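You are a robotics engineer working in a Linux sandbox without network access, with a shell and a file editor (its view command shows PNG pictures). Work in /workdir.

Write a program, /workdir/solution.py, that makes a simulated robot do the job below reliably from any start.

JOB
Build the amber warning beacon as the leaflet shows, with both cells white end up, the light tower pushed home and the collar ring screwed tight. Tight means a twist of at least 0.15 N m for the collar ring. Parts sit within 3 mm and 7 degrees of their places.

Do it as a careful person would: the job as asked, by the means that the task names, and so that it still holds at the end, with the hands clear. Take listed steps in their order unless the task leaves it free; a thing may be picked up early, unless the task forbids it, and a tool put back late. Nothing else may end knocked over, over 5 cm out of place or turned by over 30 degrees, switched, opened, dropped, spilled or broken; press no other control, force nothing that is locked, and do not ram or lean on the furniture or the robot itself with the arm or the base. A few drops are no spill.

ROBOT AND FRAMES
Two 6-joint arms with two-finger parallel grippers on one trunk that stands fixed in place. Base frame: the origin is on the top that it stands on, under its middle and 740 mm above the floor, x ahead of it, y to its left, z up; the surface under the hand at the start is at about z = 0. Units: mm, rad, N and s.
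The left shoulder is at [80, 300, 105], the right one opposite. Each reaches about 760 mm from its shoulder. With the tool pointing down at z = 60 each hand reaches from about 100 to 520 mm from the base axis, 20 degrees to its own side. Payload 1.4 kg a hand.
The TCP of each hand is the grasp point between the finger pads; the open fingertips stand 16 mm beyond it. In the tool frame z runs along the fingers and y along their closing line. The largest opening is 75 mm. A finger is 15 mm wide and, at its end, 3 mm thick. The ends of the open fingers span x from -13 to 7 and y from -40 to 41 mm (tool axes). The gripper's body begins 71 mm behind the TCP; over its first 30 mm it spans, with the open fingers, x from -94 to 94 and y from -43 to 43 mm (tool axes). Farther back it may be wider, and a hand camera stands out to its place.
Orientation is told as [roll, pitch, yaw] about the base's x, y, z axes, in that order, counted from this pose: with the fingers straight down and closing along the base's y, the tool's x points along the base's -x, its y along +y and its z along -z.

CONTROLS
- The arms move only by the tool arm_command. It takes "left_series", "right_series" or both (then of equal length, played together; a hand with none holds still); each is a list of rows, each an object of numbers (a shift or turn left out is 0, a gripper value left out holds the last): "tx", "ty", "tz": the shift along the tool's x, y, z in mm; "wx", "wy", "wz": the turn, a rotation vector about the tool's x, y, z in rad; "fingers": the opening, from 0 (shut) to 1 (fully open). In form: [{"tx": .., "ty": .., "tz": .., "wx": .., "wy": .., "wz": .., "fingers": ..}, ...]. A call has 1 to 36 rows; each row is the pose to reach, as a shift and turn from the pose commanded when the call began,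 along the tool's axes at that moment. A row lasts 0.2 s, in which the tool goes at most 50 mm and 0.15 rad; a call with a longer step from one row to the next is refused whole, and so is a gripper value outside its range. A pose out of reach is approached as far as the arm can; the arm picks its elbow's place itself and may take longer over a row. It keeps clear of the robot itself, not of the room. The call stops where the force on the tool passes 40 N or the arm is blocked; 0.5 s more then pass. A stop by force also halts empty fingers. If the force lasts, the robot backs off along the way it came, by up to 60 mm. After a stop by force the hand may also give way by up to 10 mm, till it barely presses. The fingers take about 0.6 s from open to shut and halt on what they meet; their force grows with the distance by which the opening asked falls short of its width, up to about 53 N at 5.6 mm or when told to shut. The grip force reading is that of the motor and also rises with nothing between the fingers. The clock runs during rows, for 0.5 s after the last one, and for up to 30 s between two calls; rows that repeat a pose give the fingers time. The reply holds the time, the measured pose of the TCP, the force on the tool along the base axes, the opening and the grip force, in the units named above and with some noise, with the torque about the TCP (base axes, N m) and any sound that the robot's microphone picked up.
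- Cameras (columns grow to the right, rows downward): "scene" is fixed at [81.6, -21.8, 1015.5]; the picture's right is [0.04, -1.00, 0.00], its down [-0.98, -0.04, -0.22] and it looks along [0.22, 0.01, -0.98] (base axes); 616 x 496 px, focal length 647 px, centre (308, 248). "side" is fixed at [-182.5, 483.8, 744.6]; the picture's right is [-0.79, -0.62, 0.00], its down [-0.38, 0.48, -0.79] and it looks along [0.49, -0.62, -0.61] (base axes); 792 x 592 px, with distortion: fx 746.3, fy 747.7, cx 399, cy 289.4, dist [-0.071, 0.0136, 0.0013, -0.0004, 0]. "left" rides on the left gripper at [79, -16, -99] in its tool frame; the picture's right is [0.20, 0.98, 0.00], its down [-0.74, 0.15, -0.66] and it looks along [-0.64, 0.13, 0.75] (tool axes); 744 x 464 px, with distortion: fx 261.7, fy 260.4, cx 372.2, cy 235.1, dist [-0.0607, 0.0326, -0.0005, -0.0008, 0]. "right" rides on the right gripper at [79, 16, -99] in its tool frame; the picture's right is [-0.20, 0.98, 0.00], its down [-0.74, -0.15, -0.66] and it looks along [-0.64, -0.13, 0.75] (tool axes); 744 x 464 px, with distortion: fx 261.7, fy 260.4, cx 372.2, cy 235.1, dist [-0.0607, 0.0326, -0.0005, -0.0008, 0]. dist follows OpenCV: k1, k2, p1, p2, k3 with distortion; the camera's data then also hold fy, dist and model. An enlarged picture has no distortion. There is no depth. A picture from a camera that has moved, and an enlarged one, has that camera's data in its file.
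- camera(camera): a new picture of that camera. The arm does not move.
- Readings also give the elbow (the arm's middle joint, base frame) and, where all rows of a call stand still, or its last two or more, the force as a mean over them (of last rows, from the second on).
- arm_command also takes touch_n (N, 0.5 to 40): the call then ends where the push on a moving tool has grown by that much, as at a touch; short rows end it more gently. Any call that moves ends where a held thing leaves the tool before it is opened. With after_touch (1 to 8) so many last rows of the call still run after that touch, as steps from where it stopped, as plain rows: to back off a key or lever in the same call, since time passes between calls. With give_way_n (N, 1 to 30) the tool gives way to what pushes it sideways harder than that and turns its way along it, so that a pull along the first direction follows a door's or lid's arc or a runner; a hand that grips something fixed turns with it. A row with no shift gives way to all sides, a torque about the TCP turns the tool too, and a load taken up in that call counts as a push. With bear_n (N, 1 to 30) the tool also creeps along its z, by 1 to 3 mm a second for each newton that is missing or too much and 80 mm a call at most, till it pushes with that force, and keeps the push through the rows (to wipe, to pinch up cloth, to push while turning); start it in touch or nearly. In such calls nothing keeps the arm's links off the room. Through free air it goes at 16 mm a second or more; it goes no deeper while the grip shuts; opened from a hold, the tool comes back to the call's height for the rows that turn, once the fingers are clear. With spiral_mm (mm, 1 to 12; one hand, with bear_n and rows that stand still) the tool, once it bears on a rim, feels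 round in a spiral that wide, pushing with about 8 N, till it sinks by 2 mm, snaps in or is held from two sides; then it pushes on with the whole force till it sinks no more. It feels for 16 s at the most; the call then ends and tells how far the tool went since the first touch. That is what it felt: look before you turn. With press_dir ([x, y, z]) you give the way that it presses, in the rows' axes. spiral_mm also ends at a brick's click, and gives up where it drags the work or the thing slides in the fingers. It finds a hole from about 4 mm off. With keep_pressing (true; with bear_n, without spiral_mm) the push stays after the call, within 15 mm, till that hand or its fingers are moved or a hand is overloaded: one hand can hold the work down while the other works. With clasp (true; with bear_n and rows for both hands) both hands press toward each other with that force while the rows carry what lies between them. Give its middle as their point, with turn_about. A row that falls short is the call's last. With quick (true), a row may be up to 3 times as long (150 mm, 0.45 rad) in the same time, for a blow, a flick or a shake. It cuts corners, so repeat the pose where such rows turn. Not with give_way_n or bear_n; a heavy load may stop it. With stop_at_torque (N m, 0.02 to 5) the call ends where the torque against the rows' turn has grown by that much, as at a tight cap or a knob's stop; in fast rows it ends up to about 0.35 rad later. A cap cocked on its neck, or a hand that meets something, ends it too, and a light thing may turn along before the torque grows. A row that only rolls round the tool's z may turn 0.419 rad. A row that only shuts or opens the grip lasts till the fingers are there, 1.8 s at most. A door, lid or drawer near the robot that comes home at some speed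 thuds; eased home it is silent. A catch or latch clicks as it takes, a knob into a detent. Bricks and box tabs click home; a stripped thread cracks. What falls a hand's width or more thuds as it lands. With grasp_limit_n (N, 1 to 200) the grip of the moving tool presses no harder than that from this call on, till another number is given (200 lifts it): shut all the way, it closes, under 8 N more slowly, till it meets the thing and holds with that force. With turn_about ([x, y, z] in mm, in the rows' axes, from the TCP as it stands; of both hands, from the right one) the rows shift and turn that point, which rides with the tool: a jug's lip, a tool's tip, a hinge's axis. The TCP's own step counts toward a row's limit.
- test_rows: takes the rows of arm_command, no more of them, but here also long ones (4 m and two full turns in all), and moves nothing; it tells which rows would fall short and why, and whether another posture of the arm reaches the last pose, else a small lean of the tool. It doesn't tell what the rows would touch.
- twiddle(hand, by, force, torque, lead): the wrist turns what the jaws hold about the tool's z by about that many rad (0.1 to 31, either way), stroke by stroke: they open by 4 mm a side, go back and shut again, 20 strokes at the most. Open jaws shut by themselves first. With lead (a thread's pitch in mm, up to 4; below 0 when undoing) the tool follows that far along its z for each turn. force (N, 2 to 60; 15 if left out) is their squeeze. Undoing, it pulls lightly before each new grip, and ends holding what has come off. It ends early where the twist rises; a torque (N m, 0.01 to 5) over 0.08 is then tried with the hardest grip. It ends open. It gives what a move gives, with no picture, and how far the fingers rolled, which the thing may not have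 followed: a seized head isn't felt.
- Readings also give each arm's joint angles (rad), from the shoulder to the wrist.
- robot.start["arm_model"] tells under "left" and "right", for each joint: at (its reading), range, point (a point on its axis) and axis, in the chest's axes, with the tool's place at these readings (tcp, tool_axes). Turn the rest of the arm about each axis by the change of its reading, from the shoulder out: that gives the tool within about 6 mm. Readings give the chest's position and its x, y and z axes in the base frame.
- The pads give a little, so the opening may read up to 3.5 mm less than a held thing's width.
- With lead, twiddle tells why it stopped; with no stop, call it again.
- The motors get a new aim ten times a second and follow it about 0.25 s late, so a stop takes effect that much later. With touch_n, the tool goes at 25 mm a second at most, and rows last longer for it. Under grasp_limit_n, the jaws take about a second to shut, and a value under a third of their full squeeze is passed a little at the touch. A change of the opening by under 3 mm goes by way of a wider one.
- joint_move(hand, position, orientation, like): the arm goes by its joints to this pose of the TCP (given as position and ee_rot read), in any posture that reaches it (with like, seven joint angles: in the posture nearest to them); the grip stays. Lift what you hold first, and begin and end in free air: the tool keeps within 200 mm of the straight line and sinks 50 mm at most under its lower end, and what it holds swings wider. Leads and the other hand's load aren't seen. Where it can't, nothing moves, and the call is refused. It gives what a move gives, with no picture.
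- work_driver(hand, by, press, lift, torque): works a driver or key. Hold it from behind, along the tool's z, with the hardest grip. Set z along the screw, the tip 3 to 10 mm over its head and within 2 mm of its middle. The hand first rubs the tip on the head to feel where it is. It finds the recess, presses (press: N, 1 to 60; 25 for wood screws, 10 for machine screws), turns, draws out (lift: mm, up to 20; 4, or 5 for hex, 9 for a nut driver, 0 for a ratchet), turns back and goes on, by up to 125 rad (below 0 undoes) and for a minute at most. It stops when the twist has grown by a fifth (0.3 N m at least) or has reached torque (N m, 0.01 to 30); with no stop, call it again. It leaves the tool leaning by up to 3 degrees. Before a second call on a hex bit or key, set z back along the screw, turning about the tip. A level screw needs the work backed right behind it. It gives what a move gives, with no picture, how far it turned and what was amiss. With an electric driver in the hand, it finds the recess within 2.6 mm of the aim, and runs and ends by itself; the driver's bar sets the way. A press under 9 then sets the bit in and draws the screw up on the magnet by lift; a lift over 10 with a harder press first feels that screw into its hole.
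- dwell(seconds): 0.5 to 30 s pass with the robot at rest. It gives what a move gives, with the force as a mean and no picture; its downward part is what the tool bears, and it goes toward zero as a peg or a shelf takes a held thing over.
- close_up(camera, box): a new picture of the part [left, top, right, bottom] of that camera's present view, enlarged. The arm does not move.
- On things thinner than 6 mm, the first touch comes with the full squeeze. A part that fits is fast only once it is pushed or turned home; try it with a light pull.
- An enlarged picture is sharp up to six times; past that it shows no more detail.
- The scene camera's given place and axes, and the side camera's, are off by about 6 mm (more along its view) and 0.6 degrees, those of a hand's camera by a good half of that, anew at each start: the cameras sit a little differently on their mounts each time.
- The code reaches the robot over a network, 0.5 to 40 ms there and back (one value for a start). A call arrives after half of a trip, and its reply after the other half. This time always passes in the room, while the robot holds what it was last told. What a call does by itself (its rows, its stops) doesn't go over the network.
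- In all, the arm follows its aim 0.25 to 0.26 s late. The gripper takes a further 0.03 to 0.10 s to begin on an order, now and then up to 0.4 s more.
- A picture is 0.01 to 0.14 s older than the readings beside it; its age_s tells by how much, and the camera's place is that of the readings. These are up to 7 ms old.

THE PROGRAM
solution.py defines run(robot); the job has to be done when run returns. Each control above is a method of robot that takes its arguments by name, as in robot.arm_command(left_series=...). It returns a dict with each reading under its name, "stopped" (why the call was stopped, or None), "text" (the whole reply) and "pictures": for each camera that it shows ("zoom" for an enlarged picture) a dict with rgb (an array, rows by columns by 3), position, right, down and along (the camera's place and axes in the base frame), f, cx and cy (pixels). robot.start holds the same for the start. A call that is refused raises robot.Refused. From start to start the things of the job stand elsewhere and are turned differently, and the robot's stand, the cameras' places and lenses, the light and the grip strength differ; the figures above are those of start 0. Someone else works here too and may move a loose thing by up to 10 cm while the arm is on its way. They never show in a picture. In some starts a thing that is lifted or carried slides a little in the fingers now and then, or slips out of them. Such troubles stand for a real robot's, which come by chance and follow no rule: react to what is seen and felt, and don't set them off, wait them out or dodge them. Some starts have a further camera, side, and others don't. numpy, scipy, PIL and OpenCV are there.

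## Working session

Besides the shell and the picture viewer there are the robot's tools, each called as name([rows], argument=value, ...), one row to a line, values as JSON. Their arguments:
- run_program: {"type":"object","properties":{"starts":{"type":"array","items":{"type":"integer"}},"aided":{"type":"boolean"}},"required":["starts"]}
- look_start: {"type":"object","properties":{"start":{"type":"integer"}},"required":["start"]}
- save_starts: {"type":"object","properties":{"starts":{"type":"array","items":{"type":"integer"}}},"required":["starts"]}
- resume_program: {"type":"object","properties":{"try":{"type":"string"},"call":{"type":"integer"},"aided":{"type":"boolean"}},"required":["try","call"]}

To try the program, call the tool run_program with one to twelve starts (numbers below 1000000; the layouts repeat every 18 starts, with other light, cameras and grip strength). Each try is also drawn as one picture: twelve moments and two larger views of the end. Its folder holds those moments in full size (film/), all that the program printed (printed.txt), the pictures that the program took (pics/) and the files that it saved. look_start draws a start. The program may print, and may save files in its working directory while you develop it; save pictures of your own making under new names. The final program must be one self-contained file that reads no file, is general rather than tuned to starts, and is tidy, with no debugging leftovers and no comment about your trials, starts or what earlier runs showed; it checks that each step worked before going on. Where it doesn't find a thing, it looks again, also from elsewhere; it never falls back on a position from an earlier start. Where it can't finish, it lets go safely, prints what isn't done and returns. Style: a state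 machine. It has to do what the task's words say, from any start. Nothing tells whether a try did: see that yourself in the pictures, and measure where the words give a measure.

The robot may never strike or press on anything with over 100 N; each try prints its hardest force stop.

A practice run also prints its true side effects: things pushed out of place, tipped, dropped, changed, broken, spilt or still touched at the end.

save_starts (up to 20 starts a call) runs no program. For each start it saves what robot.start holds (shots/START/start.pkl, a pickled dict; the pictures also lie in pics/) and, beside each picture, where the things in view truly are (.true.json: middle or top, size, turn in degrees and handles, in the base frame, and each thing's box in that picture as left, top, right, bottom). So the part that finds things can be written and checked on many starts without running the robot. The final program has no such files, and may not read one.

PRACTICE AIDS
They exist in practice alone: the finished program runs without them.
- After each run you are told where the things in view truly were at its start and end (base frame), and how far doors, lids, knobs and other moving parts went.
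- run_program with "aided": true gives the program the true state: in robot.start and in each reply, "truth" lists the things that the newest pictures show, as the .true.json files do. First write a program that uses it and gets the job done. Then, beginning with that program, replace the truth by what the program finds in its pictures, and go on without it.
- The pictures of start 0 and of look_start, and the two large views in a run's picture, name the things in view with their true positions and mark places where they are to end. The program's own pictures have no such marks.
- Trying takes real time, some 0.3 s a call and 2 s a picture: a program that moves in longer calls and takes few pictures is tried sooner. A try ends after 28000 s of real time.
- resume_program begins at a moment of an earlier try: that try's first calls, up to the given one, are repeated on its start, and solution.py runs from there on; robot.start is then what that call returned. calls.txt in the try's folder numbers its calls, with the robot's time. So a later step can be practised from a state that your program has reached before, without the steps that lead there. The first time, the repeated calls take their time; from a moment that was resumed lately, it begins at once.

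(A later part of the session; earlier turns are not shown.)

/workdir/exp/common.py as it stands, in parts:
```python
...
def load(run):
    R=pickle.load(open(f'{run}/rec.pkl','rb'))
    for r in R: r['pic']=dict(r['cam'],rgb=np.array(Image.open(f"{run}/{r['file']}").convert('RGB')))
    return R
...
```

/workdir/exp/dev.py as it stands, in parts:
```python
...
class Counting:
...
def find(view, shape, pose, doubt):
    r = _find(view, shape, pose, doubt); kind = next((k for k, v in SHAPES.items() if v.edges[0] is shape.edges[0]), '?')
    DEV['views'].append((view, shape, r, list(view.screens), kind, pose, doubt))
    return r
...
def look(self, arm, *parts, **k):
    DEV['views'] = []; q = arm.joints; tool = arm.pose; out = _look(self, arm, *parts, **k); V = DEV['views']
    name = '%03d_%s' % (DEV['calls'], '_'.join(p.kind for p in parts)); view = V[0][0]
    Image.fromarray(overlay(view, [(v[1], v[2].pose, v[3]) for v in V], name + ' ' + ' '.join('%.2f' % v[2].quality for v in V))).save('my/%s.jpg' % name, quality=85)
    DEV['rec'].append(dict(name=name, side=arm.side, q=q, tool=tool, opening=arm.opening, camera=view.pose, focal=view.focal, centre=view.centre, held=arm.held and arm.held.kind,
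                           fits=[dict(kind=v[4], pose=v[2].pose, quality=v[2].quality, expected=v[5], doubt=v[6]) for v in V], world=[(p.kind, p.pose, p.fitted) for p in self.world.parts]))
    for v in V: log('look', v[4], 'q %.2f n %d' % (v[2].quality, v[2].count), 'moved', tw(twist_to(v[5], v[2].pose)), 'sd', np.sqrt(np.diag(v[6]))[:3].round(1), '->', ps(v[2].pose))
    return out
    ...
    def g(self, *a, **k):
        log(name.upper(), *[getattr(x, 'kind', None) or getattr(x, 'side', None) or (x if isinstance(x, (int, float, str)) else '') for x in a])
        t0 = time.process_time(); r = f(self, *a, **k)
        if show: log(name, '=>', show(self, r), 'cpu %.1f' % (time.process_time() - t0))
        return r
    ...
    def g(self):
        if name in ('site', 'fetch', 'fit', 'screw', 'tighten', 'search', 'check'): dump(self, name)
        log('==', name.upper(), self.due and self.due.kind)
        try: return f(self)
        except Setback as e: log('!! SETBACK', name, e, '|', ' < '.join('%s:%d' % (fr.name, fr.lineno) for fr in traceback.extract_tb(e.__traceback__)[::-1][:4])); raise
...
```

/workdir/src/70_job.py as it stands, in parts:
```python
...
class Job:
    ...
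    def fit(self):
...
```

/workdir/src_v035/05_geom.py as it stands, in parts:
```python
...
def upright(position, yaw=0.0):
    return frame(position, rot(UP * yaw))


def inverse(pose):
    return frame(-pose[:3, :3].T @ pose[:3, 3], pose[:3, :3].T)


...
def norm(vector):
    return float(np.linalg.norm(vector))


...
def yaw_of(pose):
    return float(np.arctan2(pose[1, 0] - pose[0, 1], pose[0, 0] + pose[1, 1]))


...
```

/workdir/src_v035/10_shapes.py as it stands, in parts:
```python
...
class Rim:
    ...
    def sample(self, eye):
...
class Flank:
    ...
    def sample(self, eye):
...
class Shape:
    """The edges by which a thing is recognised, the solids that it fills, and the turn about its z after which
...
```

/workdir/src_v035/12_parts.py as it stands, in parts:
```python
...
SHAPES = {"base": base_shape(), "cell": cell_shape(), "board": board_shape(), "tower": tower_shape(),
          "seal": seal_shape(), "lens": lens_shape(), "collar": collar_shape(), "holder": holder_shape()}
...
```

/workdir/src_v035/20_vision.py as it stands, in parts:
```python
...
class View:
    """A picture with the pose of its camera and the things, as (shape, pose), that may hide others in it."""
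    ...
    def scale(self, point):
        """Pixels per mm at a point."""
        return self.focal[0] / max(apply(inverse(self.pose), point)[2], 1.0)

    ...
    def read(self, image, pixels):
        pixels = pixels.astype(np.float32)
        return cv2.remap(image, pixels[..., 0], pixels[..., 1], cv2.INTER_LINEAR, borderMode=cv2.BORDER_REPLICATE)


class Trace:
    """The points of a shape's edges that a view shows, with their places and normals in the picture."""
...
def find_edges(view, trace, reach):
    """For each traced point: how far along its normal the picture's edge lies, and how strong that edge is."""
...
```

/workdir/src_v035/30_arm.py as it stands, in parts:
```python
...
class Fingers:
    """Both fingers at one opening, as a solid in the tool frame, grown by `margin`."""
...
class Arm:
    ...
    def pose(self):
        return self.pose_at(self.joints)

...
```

View /workdir/pics/m1.png

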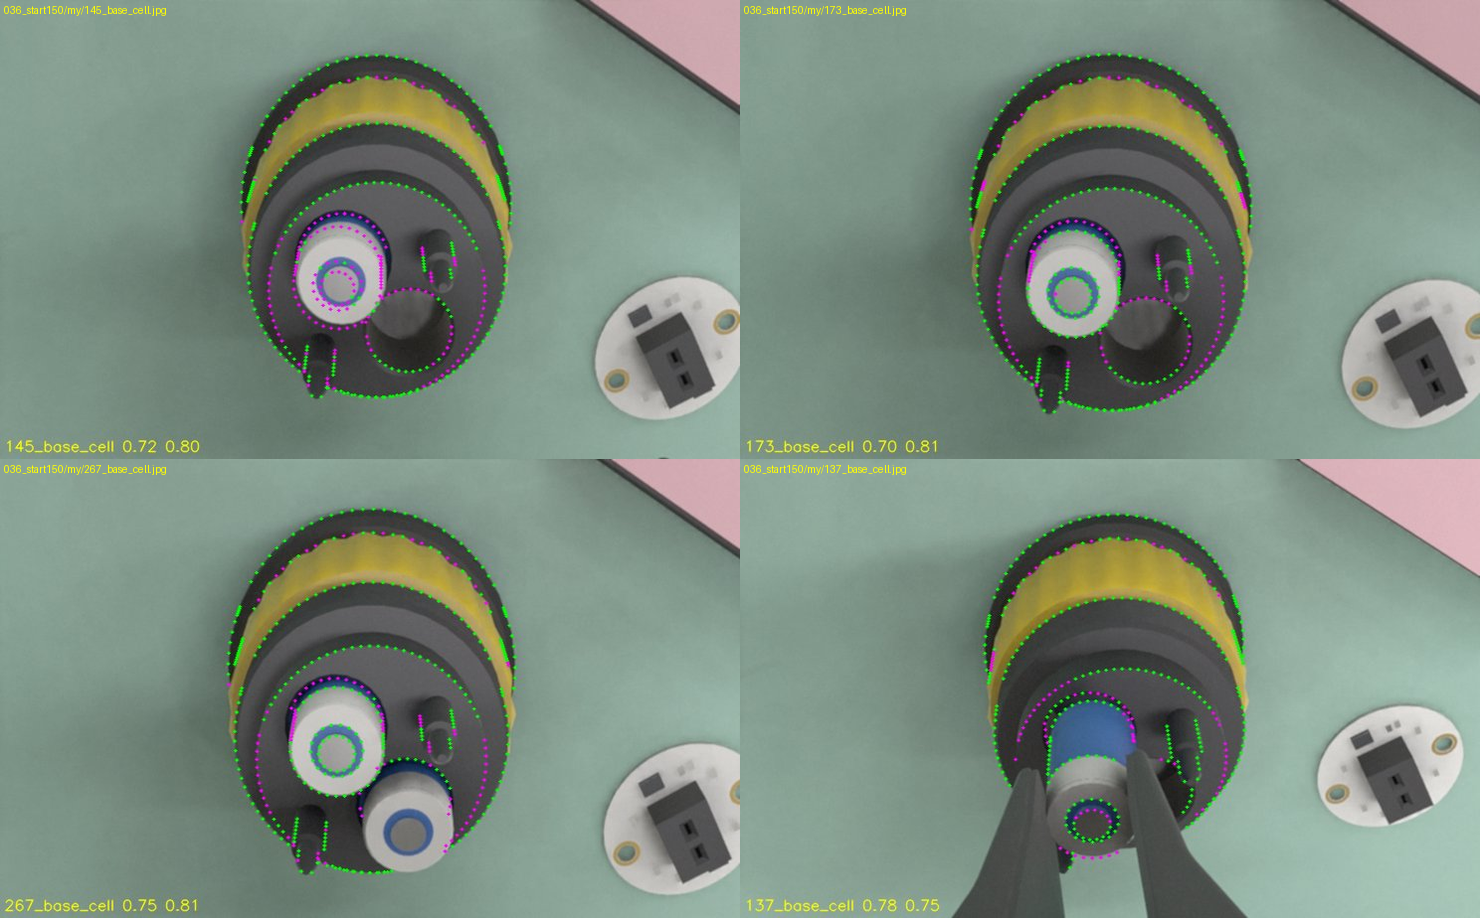

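```bash
cd /workdir && for k in board tower seal lens collar; do echo $k; grep -A7 "== CHECK $k\|== CHECK" runs/03[56]_start*/log.txt | grep -A3 "INSPECT base $k" | grep "look $k" | sed 's/.*start//;s/log.txt-//' | cut -c1-84 | head -9; done; cat >> exp/common.py <<'E'
def recs(run):
    R=pickle.load(open(f'/workdir/runs/{run}/rec.pkl','rb')); J={}
    files=sorted(glob.glob(f'/workdir/runs/{run}/pics/*_zoom.json'),key=lambda f:int(os.path.basename(f).split('_')[0])); ds=[json.load(open(f)) for f in files]; i=0
    for r in R:
        for j in range(i,len(ds)):
            if abs(ds[j]['f']-r['focal'][0])<.06 and abs(ds[j]['cx']-.5-r['centre'][0])<.06 and abs(ds[j]['cy']-.5-r['centre'][1])<.06: r['file']=files[j][:-5]+'.png'; r['data']=ds[j]; i=j+1; break
    return [r for r in R if 'file' in r]
def view_of(r,skip=()):
    v=View(dict(r['data'],rgb=np.array(Image.open(r['file']).convert('RGB'))),r['camera']); v.screens=[(Shape([],[Fingers(r['opening'],1.2)]),r['tool'])]; return v
E
python - <<'E'
exec(open('/workdir/exp/common.py').read())
R=recs('036_start150'); print(len(R),len(pickle.load(open('/workdir/runs/036_start150/rec.pkl','rb'))))
E
```

```text
board
128/[205 295s] look board q 0.92 n 174 moved [ 0.29 -0.24 -0.47] [-0.1  0.1  0.2] sd
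129/[172 225s] look board q 0.97 n 166 moved [ 0.57  0.12 -0.61] [ 0.   0.  -0.3] sd
129/[220 303s] look board q 0.98 n 172 moved [ 0.41  0.22 -0.62] [-0.   0.  -0.2] sd
129/[267 372s] look board q 0.12 n 21 moved [0.57 0.61 0.98] [-0.7  0.4  0.5] sd [1.
129/[313 422s] look board q 0.99 n 172 moved [ 0.47 -0.15 -0.54] [0.1 0.1 0.2] sd [1
130/[189 246s] look board q 0.85 n 143 moved [0.27 0.46 0.  ] [0.3 0.1 0.2] sd [1. 1
130/[242 323s] look board q 0.90 n 148 moved [-0.49  0.28 -0.02] [-2.1 -2.6  0.3] sd
131/[176 238s] look board q 0.92 n 172 moved [ 0.08  0.31 -0.33] [-0.3  0.3 -0.7] sd
131/[275 360s] look board q 0.07 n 14 moved [ 0.12 -0.19  0.69] [-0.   0.7 -0.5] sd 
tower
146/[308 461s] look tower q 0.85 n 119 moved [0.75 1.15 0.7 ] [-1.7  4.5 -0.3] sd [1
147/[324 452s] look tower q 0.77 n 108 moved [-0.37 -0.2   0.12] [-0.7  0.6  0.6] sd
148/[178 268s] look tower q 0.87 n 69 moved [ 0.32  0.12 -0.06] [0.4 0.5 0.6] sd [1.
149/[258 367s] look tower q 0.91 n 128 moved [-0.69  0.16  0.75] [-0.   0.8  1.7] sd
151/[232 342s] look tower q 0.93 n 130 moved [-0.47  0.08  0.4 ] [-0.3  0.4  0.2] sd
seal
146/[420 601s] look seal q 0.06 n 6 moved [ 0.11 -1.08 -0.49] [-0.2  0.2  0. ] sd [1
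146/[501 702s] look seal q 0.06 n 7 moved [-0.18  1.17 -0.01] [ 0.3 -0.1 -0. ] sd [1
147/[366 502s] look seal q 0.07 n 6 moved [ 0.61 -2.23 -0.18] [ 0.3 -0.3  0. ] sd [1
147/[499 661s] look seal q 0.86 n 90 moved [ 0.27  0.02 -1.32] [ 0.   0.3 -0. ] sd [
148/[302 432s] look seal q 0.76 n 82 moved [-0.01 -0.19 -0.11] [ 0.2 -0.   0. ] sd [
149/[309 428s] look seal q 0.67 n 72 moved [ 0.13 -0.26 -1.38] [-0.5 -0.   0.1] sd [
151/[308 430s] look seal q 0.85 n 78 moved [ 0.08 -0.06 -1.18] [-0.3  0.4  0.1] sd [
lens
147/[529 699s] look lens q 0.92 n 101 moved [ 2.01  0.19 -1.73] [ 0.4 -1.1  0. ] sd 
148/[335 469s] look lens q 0.83 n 111 moved [ 1.05 -0.06 -1.13] [-0.5 -1.6 -0. ] sd 
149/[346 473s] look lens q 0.88 n 115 moved [ 0.67 -0.1  -0.98] [-0.3 -1.9 -0. ] sd 
151/[375 516s] look lens q 0.92 n 122 moved [ 1.69  1.01 -1.46] [ 0.4 -1.9  0. ] sd 
collar
147/[567 746s] look collar q 0.91 n 105 moved [ 0.13  0.05 -0.7 ] [ 0.1 -0.1 -0. ] s
148/[377 515s] look collar q 0.90 n 103 moved [ 0.12  0.06 -0.73] [-0.1 -0.1 -0. ] s
149/[381 518s] look collar q 0.93 n 107 moved [ 0.13 -0.19 -0.82] [ 0.1 -0.2 -0. ] s
151/[413 559s] look collar q 0.91 n 104 moved [ 0.22 -0.04 -0.89] [ 0.2 -0.   0. ] s
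93 93
```

```bash
cd /workdir && cat > exp/a15.py <<'E'
exec(open('/workdir/exp/common.py').read())
Z={'cell':38.5,'board':66,'seal':46,'lens':50,'collar':41.2}
acc=collections.defaultdict(list)
for run in sorted(os.listdir('runs')):
    if run[:3] not in('033','035','036') or not os.path.exists(f'runs/{run}/rec.pkl'): continue
    for r in recs(run):
        ks=r['name'].split('_')[1:]
        if len(ks)!=2 or ks[0]!='base' or ks[1] not in Z or r['held'] or r['opening']<74: continue
        k=ks[1]; fb=r['fits'][0]; fp=r['fits'][-1]
        if fp['quality']<.66 or fb['quality']<.6: continue
        v=view_of(r); fing=list(v.screens)
        others=[(SHAPES[a],p) for a,p,f in r['world'] if f]
        # poses as seen (before the calibration moved on)
        eb,ep=fb['expected'],fp['expected']
        v.screens=fing+others+[(SHAPES[k],ep)]; B=find(v,SHAPES['base'],eb,fb['doubt']).pose
        v.screens=fing+[o for o in others]+[(SHAPES['base'],B)]
        P=find(v,SHAPES[k],ep,fp['doubt']).pose; L=inverse(B)@P
        if abs(L[2,3]-Z[k])>3: continue
        P0=B@upright([*(L[:2,3]*(k in('cell',))),Z[k]],yaw_of(L))
        F=fit(v,SHAPES[k],P0,[1,1,.001,.001,.001,.03] if k in('cell','board','seal') else [.3,.3,.001,.001,.001,.03],1.0)
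        t=Trace(v,SHAPES[k],F.pose); sc=v.scale(F.pose[:3,3]); g,s=find_edges(v,t,.6*sc)
        owner=np.repeat(np.arange(len(SHAPES[k].edges)),[len(e.sample(np.array([100.,0,100]))[0]) for e in SHAPES[k].edges])[t.chosen]
        for i in np.unique(owner):
            m=(owner==i)&(s>.12)
            if m.sum()>3: acc[k,i].append(np.median(g[m])/sc)
        acc[k,'dz'].append(L[2,3]-Z[k]); acc[k,'dxy'].append(norm(L[:2,3]) if k!='cell' else 0)
for key in sorted(acc,key=str):
    k,i=key; e=SHAPES[k].edges[i] if not isinstance(i,str) else None
    d='' if e is None else (type(e).__name__,getattr(e,'radius',''),getattr(e,'centre',[0,0,''])[2],e.cue,getattr(e,'side','') if type(e).__name__=='Rim' else '',getattr(e,'arc',''))
    if k!='board' or e is None or type(e).__name__=='Rim': print(key,d,'n',len(acc[key]),'mean %.3f sd %.3f'%(np.mean(acc[key]),np.std(acc[key])))
E
OMP_NUM_THREADS=1 python exp/a15.py | sed 's/np.float64//g;s/np.int64//g'
```

```text
('board', 'dxy')  n 12 mean 0.396 sd 0.120
('board', 'dz')  n 12 mean -0.373 sd 0.199
('board', (0)) ('Rim', 18.55, (1.3), 'white', 'in', 'far') n 12 mean 0.041 sd 0.075
('board', (1)) ('Rim', 18.55, (-0.2), 'white', 'up', 'near') n 12 mean 0.005 sd 0.045
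('board', (26)) ('Rim', 3.25, (1.3), 'yellow', 'in', None) n 12 mean 0.050 sd 0.010
('board', (27)) ('Rim', 2.3, (1.3), 'yellow', 'out', None) n 12 mean -0.170 sd 0.028
('board', (28)) ('Rim', 3.25, (1.3), 'yellow', 'in', None) n 12 mean 0.050 sd 0.018
('board', (29)) ('Rim', 2.3, (1.3), 'yellow', 'out', None) n 12 mean -0.172 sd 0.021
('cell', 'dxy')  n 23 mean 0.000 sd 0.000
('cell', 'dz')  n 23 mean 1.416 sd 0.304
('cell', (2)) ('Rim', 7.5, (18.1), 'blue', 'down', 'near') n 23 mean 0.099 sd 0.038
('cell', (3)) ('Flank', '', '', 'white', '', '') n 23 mean -0.292 sd 0.030
('cell', (4)) ('Rim', 7.5, (25.5), 'white', 'in', 'far') n 23 mean -0.049 sd 0.020
('cell', (5)) ('Rim', 4.2, (25.5), 'dark', 'in', None) n 23 mean -0.116 sd 0.012
('cell', (6)) ('Rim', 2.9, (26.6), 'dark', 'out', None) n 23 mean 0.126 sd 0.020
('collar', 'dxy')  n 4 mean 0.345 sd 0.042
('collar', 'dz')  n 4 mean -0.524 sd 0.097
('collar', (0)) ('Rim', 29.45, (0.0), 'dark', 'up', 'near') n 4 mean 0.044 sd 0.043
('collar', (1)) ('Flank', '', '', 'dark', '', '') n 4 mean 0.122 sd 0.029
('collar', (2)) ('Rim', 28.25, (19.5), 'dark', 'in', 'far') n 4 mean 0.066 sd 0.028
('collar', (3)) ('Rim', 23.05, (19.5), 'dark', 'out', 'near') n 4 mean 0.014 sd 0.005
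('lens', 'dxy')  n 4 mean 1.532 sd 0.509
('lens', 'dz')  n 4 mean -1.336 sd 0.220
('lens', (0)) ('Rim', 24.8, (0.0), 'amber', 'up', 'near') n 4 mean 0.317 sd 0.242
('lens', (1)) ('Flank', '', '', 'amber', '', '') n 4 mean 0.006 sd 0.036
('lens', (2)) ('Rim', 19.8, (58.7), 'amber', 'in', 'far') n 4 mean 0.528 sd 0.188
('seal', 'dxy')  n 4 mean 0.186 sd 0.080
('seal', 'dz')  n 4 mean -0.906 sd 0.520
('seal', (0)) ('Rim', 24.7, (0.0), 'red', 'up', 'near') n 4 mean 0.044 sd 0.007
('seal', (1)) ('Rim', 24.7, (3.5), 'red', 'in', 'far') n 4 mean 0.148 sd 0.085
('seal', (2)) ('Rim', 20.6, (3.5), 'red', 'out', 'near') n 4 mean -0.043 sd 0.224
('seal', (3)) ('Rim', 20.6, (3.5), 'light', 'out', 'far') n 4 mean 0.245 sd 0.043
```

```bash
cd /workdir && ls && wc -l src/*.py
```

```text
__pycache__
build.sh
exp
kin.py
lg.sh
mont.py
pics
runs
sh.sh
shots
show_truth.py
sm.sh
solution.py
src
src_v033
src_v035
start0
    29 src/00_head.py
    73 src/05_geom.py
   165 src/10_shapes.py
    98 src/12_parts.py
   176 src/20_vision.py
   323 src/30_arm.py
    83 src/35_calib.py
   184 src/40_world.py
   239 src/45_survey.py
   271 src/50_plan.py
   445 src/60_skills.py
   237 src/70_job.py
  2323 total
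```

```bash
cd /workdir && cat src/00_head.py src/12_parts.py src/70_job.py
```

```text
"""Builds the amber warning beacon: cells, flasher board, light tower, seal ring, lens and collar ring.

Parts are found in the fixed cameras and then measured in enlarged hand-camera pictures by fitting their
outlines. The same pictures calibrate each arm, whose readings are some degrees off. A state machine takes the
leaflet's steps in order, looks at the result of each one, and repeats what did not work.
Units: mm, rad, N. Poses are 4 x 4 matrices in the base frame.
"""
import collections
import functools
import itertools

import cv2
import numpy as np
from scipy import ndimage

UP = np.array([0.0, 0.0, 1.0])
DEG = np.pi / 180


class Setback(Exception):
    """A step did not work out; the state machine looks again and decides what to repeat."""


class Missing(Setback):
    def __init__(self, part):
        super().__init__(f"the {part.kind} is not where it was expected")
        self.part = part


# ---------------------------------------------------------------- the parts, each in its own frame (z up, 0 at its foot)

WELL_X, WELL_FLOOR, NECK_TOP = 9.2, 38.0, 53.3
POST_Y, POST_SHOULDER, POST_TIP = 14.4, 65.5, 74.0
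SEAL_HEIGHT, HOLDER_TOP = 3.5, 15.5
SOCKET_TOP, TOWER_HALF, TOWER_HEIGHT, BLADE_LENGTH = 11.6, 6.3, 23.6, 8.1
SEAT_HEIGHTS = {"cell": WELL_FLOOR, "board": 66.0, "tower": 66.0 + SOCKET_TOP, "seal": 46.0, "lens": 50.0, "collar": 41.5}


def base_shape():
    edges = [Rim(29.75, 0, "dark", "up", "near"), Rim(29.75, 7.65, "dark", "in", "far"),
             Flank((29.75, 0), (29.75, 7.65), "dark"), Rim(27.2, 7.65, "yellow", "up", "near"),
             Flank((27.3, 15), (27.3, 32), "yellow"), Rim(24.65, 33, "yellow", "out", "near"),
             Flank((24.9, 38), (24.9, 43), "dark"), Rim(24.8, 44, "dark", "in", "far"),
             Rim(20.05, NECK_TOP, "dark", "in", "far"), Rim(20.05, NECK_TOP, "faint", "down", "near")]
    solids = [Tube(29.75, 0, 7.65), Tube(27.2, 0, 32.7), Tube(24.65, 0, 44), Tube(20.05, 0, NECK_TOP - 0.8)]
    for k in (-1, 1):
        well, post = (k * WELL_X, 0), (0, k * POST_Y)
        edges += [Rim(8.5, NECK_TOP, "faint", "in", "near", well, steep=False),
                  Rim(8.15, NECK_TOP - 0.8, "faint", "in", "far", well, steep=False),
                  Rim(8.1, NECK_TOP, "light", "in", "near", well, steep=True),
                  Flank((2.65, NECK_TOP), (2.65, POST_SHOULDER), "faint", post),
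                  Flank((1.66, POST_SHOULDER), (1.66, 70.8), "dark", post),
                  Flank((1.66, 70.8), (0.4, POST_TIP), "dark", post)]
        solids += [Tube(2.65, 0, POST_SHOULDER, at=post), Tube(1.66, 0, 71, at=post), Tube(0.9, 0, POST_TIP, at=post)]
    return Shape(edges, solids, np.pi)


def cell_shape():
    return Shape([Rim(7.5, 0, "blue", "up", "near"), Flank((7.5, 0), (7.5, 18.1), "blue"),
                  Rim(7.5, 18.1, "blue", "down", "near"), Flank((7.5, 18.1), (7.5, 25.5), "white"),
                  Rim(7.5, 25.5, "white", "in", "far"), Rim(4.2, 25.5, "dark"), Rim(2.9, 26.6, "dark", "out"),
                  Rim(7.5, 0, "blue", "in", "far")],
                 [Tube(7.5, 0, 25.5), Tube(2.9, 0, 26.6)])


def board_shape():
    socket = (-8.48, -6.0, 1.3), (8.48, 6.0, SOCKET_TOP)
    edges = [Rim(18.55, 1.3, "white", "in", "far"), Rim(18.55, -0.2, "white", "up", "near")] + box_outline(*socket, "dark")
    for y in (-POST_Y, POST_Y):
        edges += [Rim(3.25, 1.3, "yellow", at=(0, y)), Rim(2.3, 1.3, "yellow", "out", at=(0, y))]
    return Shape(edges, [Tube(18.55, -0.3, 1.4), Box(*socket)], np.pi)


def tower_shape():
    """The foot of the tower is that of its white body; the blades reach below it."""
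    body = (-TOWER_HALF, -TOWER_HALF, 0), (TOWER_HALF, TOWER_HALF, TOWER_HEIGHT)
    edges = box_outline(*body, "white")
    for quarter, z in itertools.product(range(4), (4.4, 11.8, 19.2)):
        turn = rot(UP * quarter * np.pi / 2)
        lamp = [(TOWER_HALF + 0.35, 2.57 * a, z + 2.57 * b) for a, b in ((-1, -1), (1, -1), (1, 1), (-1, 1))]
        edges += outline(lamp @ turn.T, "yellow", turn[:, 0])
    for x in (-3.35, 3.35):
        edges += [Line((x + k * 1.52, 0, 0), (x + k * 1.52, 0, 2 - BLADE_LENGTH), "yellow", (-k, 0, 0)) for k in (-1, 1)]
        edges += [Line((x - 0.4, 0, -BLADE_LENGTH), (x + 0.4, 0, -BLADE_LENGTH), "yellow", UP)]
    return Shape(edges, [Box(*body)], np.pi)


def seal_shape():
    return Shape([Rim(24.7, 0, "red", "up", "near"), Rim(24.7, SEAL_HEIGHT, "red", "in", "far"),
                  Rim(20.6, SEAL_HEIGHT, "red", "out", "near"), Rim(20.6, SEAL_HEIGHT, "light", "out", "far")],
                 [Tube(24.7, 0, SEAL_HEIGHT, 20.6)])


def lens_shape():
    return Shape([Rim(24.8, 0, "amber", "up", "near"), Flank((22.2, 14), (21.25, 52), "amber"),
                  Rim(19.8, 58.7, "amber", "in", "far")],
                 [Tube(24.8, 0, 2.5), Tube(21.2, 0, 55), Tube(19.3, 0, 58.2), Tube(12, 0, 62)])


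def collar_shape():
    return Shape([Rim(29.45, 0, "dark", "up", "near"), Flank((29.25, 2), (29.25, 17.5), "dark"),
                  Rim(28.25, 19.5, "dark", "in", "far"), Rim(23.05, 19.5, "dark", "out", "near"),
                  Rim(25.8, 0, "dark", "up", "far")],
                 [Tube(29.2, 0, 17, 26.0), Tube(28.2, 17, 19.5, 23.05)])


def holder_shape():
    """The pink slab on whose boss the seal ring comes; the boss is at its origin."""
    corners = [(x, y, HOLDER_TOP) for x, y in ((-34, -36), (110, -36), (110, 36), (-34, 36))]
    return Shape(outline(corners, "red", UP) + [Rim(18.5, 29.5, "dark", "in", "far")],
                 [Box((-36, -38, 0), (112, 38, 3)), Box((-34, -36, 0), (110, 36, HOLDER_TOP - 0.5)), Tube(19.5, 0, 29)],
                 2 * np.pi)


def on_side(radius, roll=0.0):
    return frame(UP * radius, rot([np.pi / 2, 0, 0]) @ rot(UP * roll))


SHAPES = {"base": base_shape(), "cell": cell_shape(), "board": board_shape(), "tower": tower_shape(),
          "seal": seal_shape(), "lens": lens_shape(), "collar": collar_shape(), "holder": holder_shape()}
# The ways in which each thing may rest on the table.
POSTURES = {kind: [frame()] for kind in SHAPES}
POSTURES["cell"].append(on_side(7.5))
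POSTURES["seal"] = [frame(UP * z) for z in (25, 0, HOLDER_TOP)]
POSTURES["tower"] = [on_side(6.65), on_side(6.65, np.pi / 2)]


# ---------------------------------------------------------------- the job

EASY, PATIENCE, STAMINA = 2.8, 6, 30


class Job:
    """The state machine. Each state is a method that gives the next one; `decide` picks the step that is due."""

    def __init__(self, robot):
        self.hands = Hands(Link(robot))
        self.world, self.planner, self.base = self.hands.world, self.hands.planner, self.hands.base
        self.survey = Survey(self.hands.link, self.world)
        self.screwing = Screwing(self.hands, self.world.arms[0])
        self.sited = self.tight = False
        self.placed, self.setback, self.tries = None, None, 0
        self.visits, self.setbacks, self.stagings = (collections.Counter() for _ in range(3))

    def run(self):
        state = self.begin
        while state is not None:
            stage = len(self.waiting), state.__name__
            self.visits[stage] += 1
            if self.setbacks[stage] >= PATIENCE or (self.visits[stage] > STAMINA and state != self.decide):
                state = self.finish
            try:
                state = state()
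            except Setback as setback:
                print(f"{state.__name__}: {setback}")
                self.setback, state = setback, self.recover
                self.setbacks[stage] += 1

    @property
    def waiting(self):
        """The parts that are still to be fitted, in the leaflet's order."""
        return [part for part in self.world.parts if part.kind in SEAT_HEIGHTS and not part.fitted]

    @property
    def due(self):
        """The part whose turn it is; of the two cells, one that is at hand."""
        alike = [part for part in self.waiting if part.kind == self.waiting[0].kind]
        return min(alike, key=lambda part: (part.lost, part.parent is None), default=None)

    @property
    def holding(self):
        return next((arm for arm in self.world.arms if arm.held), None)

    def begin(self):
        for arm in self.world.arms:
            arm.find_fingers()
        return self.decide

    def decide(self):
        due, arm = self.due, self.holding
        if arm and not self.base.lost:
            return self.fit if arm.held is due and self.tries < 2 and not self.base.rough else self.set_aside
        if not arm and any(part.rough and not part.lost for part in self.world.parts):
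            return self.measure
        if self.base.lost or (due and due.lost):
            return self.search
        if self.placed:
            return self.check
        if due is None:
            return self.finish if self.tight else self.screw
        return self.fetch if self.sited else self.site

    def search(self):
        self.survey.locate()
        for part in (self.base, self.due):
            if part and part.lost:
                self.survey.refuted.clear()
                raise Setback(f"the {part.kind} is nowhere to be seen")
        return self.decide

    def measure(self):
        """Looks from close by at one of the things that have only been seen from afar."""
        hand = self.world.arms[0].pose[:3, 3]
        part = min((part for part in self.world.parts if part.rough and not part.lost),
                   key=lambda part: (part is not self.base, norm(part.middle - hand)))
        try:
            self.hands.inspect(part)
        except Missing:
            if part is not self.world.holder:
                self.survey.refuted.append((part.kind, part.middle))
                raise
            part.margin = 0.9 * ROUGH[0]
        return self.decide

    def site(self):
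        """Sets the base where the hand can fit every part and turn the collar."""
        plan = None if self.world.part("tower").fitted else self.planner.site([p for p in self.waiting if not p.lost])
        if plan is None or self.carry_out(plan, self.base):
            self.sited = True
        return self.decide

    def fetch(self):
        """Takes the part that is due; if it cannot go to its seat as it lies, it is laid down better first."""
        part = self.due
        cost, plan = self.planner.direct(part)
        if cost > EASY and (plan is None or self.stagings[part] < 1):
            plan = self.planner.staged(part) or plan
        if plan is None or self.stagings[part] > PATIENCE:
            self.sited = False
            raise Setback(f"no way to take the {part.kind} to its place")
        if self.carry_out(plan, part) and plan.spot is not None:
            self.stagings[part] += 1
        return self.decide

    def carry_out(self, plan, part):
        """Takes a part as planned, and lays it down if the plan says so. An arm is calibrated before its first use."""
        if not plan.arm.calibrated:
            self.hands.calibrate(plan.arm, part)
            return False
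        self.tries = 0
        self.survey.refuted.clear()
        self.hands.pick(plan.arm, part, plan.grasp)
        if plan.spot is not None:
            self.hands.put_down(plan.arm, plan.spot)
        return True

    def set_aside(self):
        arm = self.holding
        self.sited &= arm.held is not self.base
        self.hands.put_down(arm, self.planner.aside(arm, arm.held))
        return self.decide

    def fit(self):
        hands, arm = self.hands, self.holding
        part = arm.held
        self.tries += 1
        cost, part.seat, release = self.planner.best_seat(arm, part, inverse(bearing(part)), arm.opening, gap=0.4)
        if cost == np.inf:
            return self.set_aside
        hands.insert(arm, part, release)
        home = part.kind != "tower" or hands.plug(arm, part)
        if part.kind == "collar":
            hands.set_on_thread(arm, part)
        hands.release(arm, HANDLING[part.kind].clear)
        part.ride(self.base, self.base.pose @ part.seat)
        self.placed = part
        if part.kind == "seal":
            hands.centre_seal(self.world.arms[0])
        else:
            hands.withdraw(arm)
        return self.check if home else self.press

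    def press(self):
        self.hands.press_on(self.world.arms[0], self.placed)
        return self.check

    def check(self):
        """Looks whether the part that was put in sits in its place. If it does not, the tower is pressed once
        more, and any other part is taken again as it is."""
        part = self.placed
        base, pose = self.hands.inspect(self.base, part)
        error = twist_to(base @ part.seat, pose)
        part.fitted = norm(error[:2]) < 2.2 and abs(error[2]) < 2.2 and norm(error[3:5]) < 5 * DEG
        if part.kind == "tower" and not part.fitted:
            return self.press
        self.placed = None
        if not part.fitted:
            part.local = inverse(base) @ pose
            raise Setback(f"the {part.kind} does not sit in its place")
        self.planner.shunned.clear()
        return self.decide

    def screw(self):
        if not self.screwing.run_down():
            if self.screwing.turned > 10 * np.pi:
                raise Setback("the collar does not take the thread")
            self.screwing.height()
            return self.decide
        if self.screwing.height() > COLLAR_HOME + 2.5:
            self.screwing.back_off()
            raise Setback("the collar binds before it is home")
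        return self.tighten

    def tighten(self):
        twist = self.screwing.tighten()
        self.tight = twist > TIGHT and abs(self.screwing.height() - COLLAR_HOME) < 2.5
        if twist > 2 * SNUG and not self.tight:
            raise Setback("the collar is not tight yet")
        return self.decide

    def recover(self):
        """Takes stock after a setback: what has left the hand, what has gone missing; then the hand is drawn clear."""
        arm, missing, self.setback = self.holding, getattr(self.setback, "part", None), None
        self.planner.shunned += [(arm, arm.joints) for arm in self.world.arms]
        if arm and not self.hands.holds(arm):
            self.dropped(arm, arm.held)
        elif missing and not carried_by(missing, self.world.arms):
            self.miss(missing)
        for arm in self.world.arms:
            self.hands.withdraw(arm)
        return self.decide

    def dropped(self, arm, part):
        """A part has left the hand. It is looked for in its seat if it was over that, or else on the table below."""
        self.hands.release(arm, HANDLING[part.kind].width + 4 - arm.opening)
        if part.seat is not None and norm(part.middle - self.base.middle) < 20:
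            part.ride(self.base, self.base.pose @ part.seat)
            self.placed = part
        else:
            part.rest(posed(part.shape, POSTURES[part.kind][0], part.middle, yaw_of(part.pose)), ROUGH)
            self.sited &= part is not self.base

    def miss(self, part):
        """A part was not seen where it should be. First it is given a closer look, then it is searched for."""
        if part.fitted:
            part.fitted, self.placed = False, part
            return
        lost = part.rough or part.parent is not None
        part.rest(part.pose, ROUGH)
        part.lost = lost
        self.sited &= part is not self.base
        self.placed = None if part is self.placed else self.placed

    def finish(self):
        """Lays down what is still held, takes the hands away, and tells how the job stands."""
        for step in (self.set_aside, self.recover, self.set_aside, self.recover, self.retreat):
            try:
                if self.holding or step == self.retreat:
                    step()
            except Setback as setback:
                print(setback)
        undone = [f"fitting the {part.kind}" for part in self.waiting] + ["tightening the collar"] * (not self.tight)
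        print("Not done: " + ", ".join(undone) if undone else "The beacon is built.")

    def retreat(self):
        for arm in self.world.arms:
            self.hands.withdraw(arm)
        arm = self.world.arms[0]
        self.world.travel(arm, max((arm.lookout(*lookout) for lookout in LOOKOUTS),
                                   key=lambda q: self.world.room(arm, q, FULL_OPENING)))


def run(robot):
    Job(robot).run()
```

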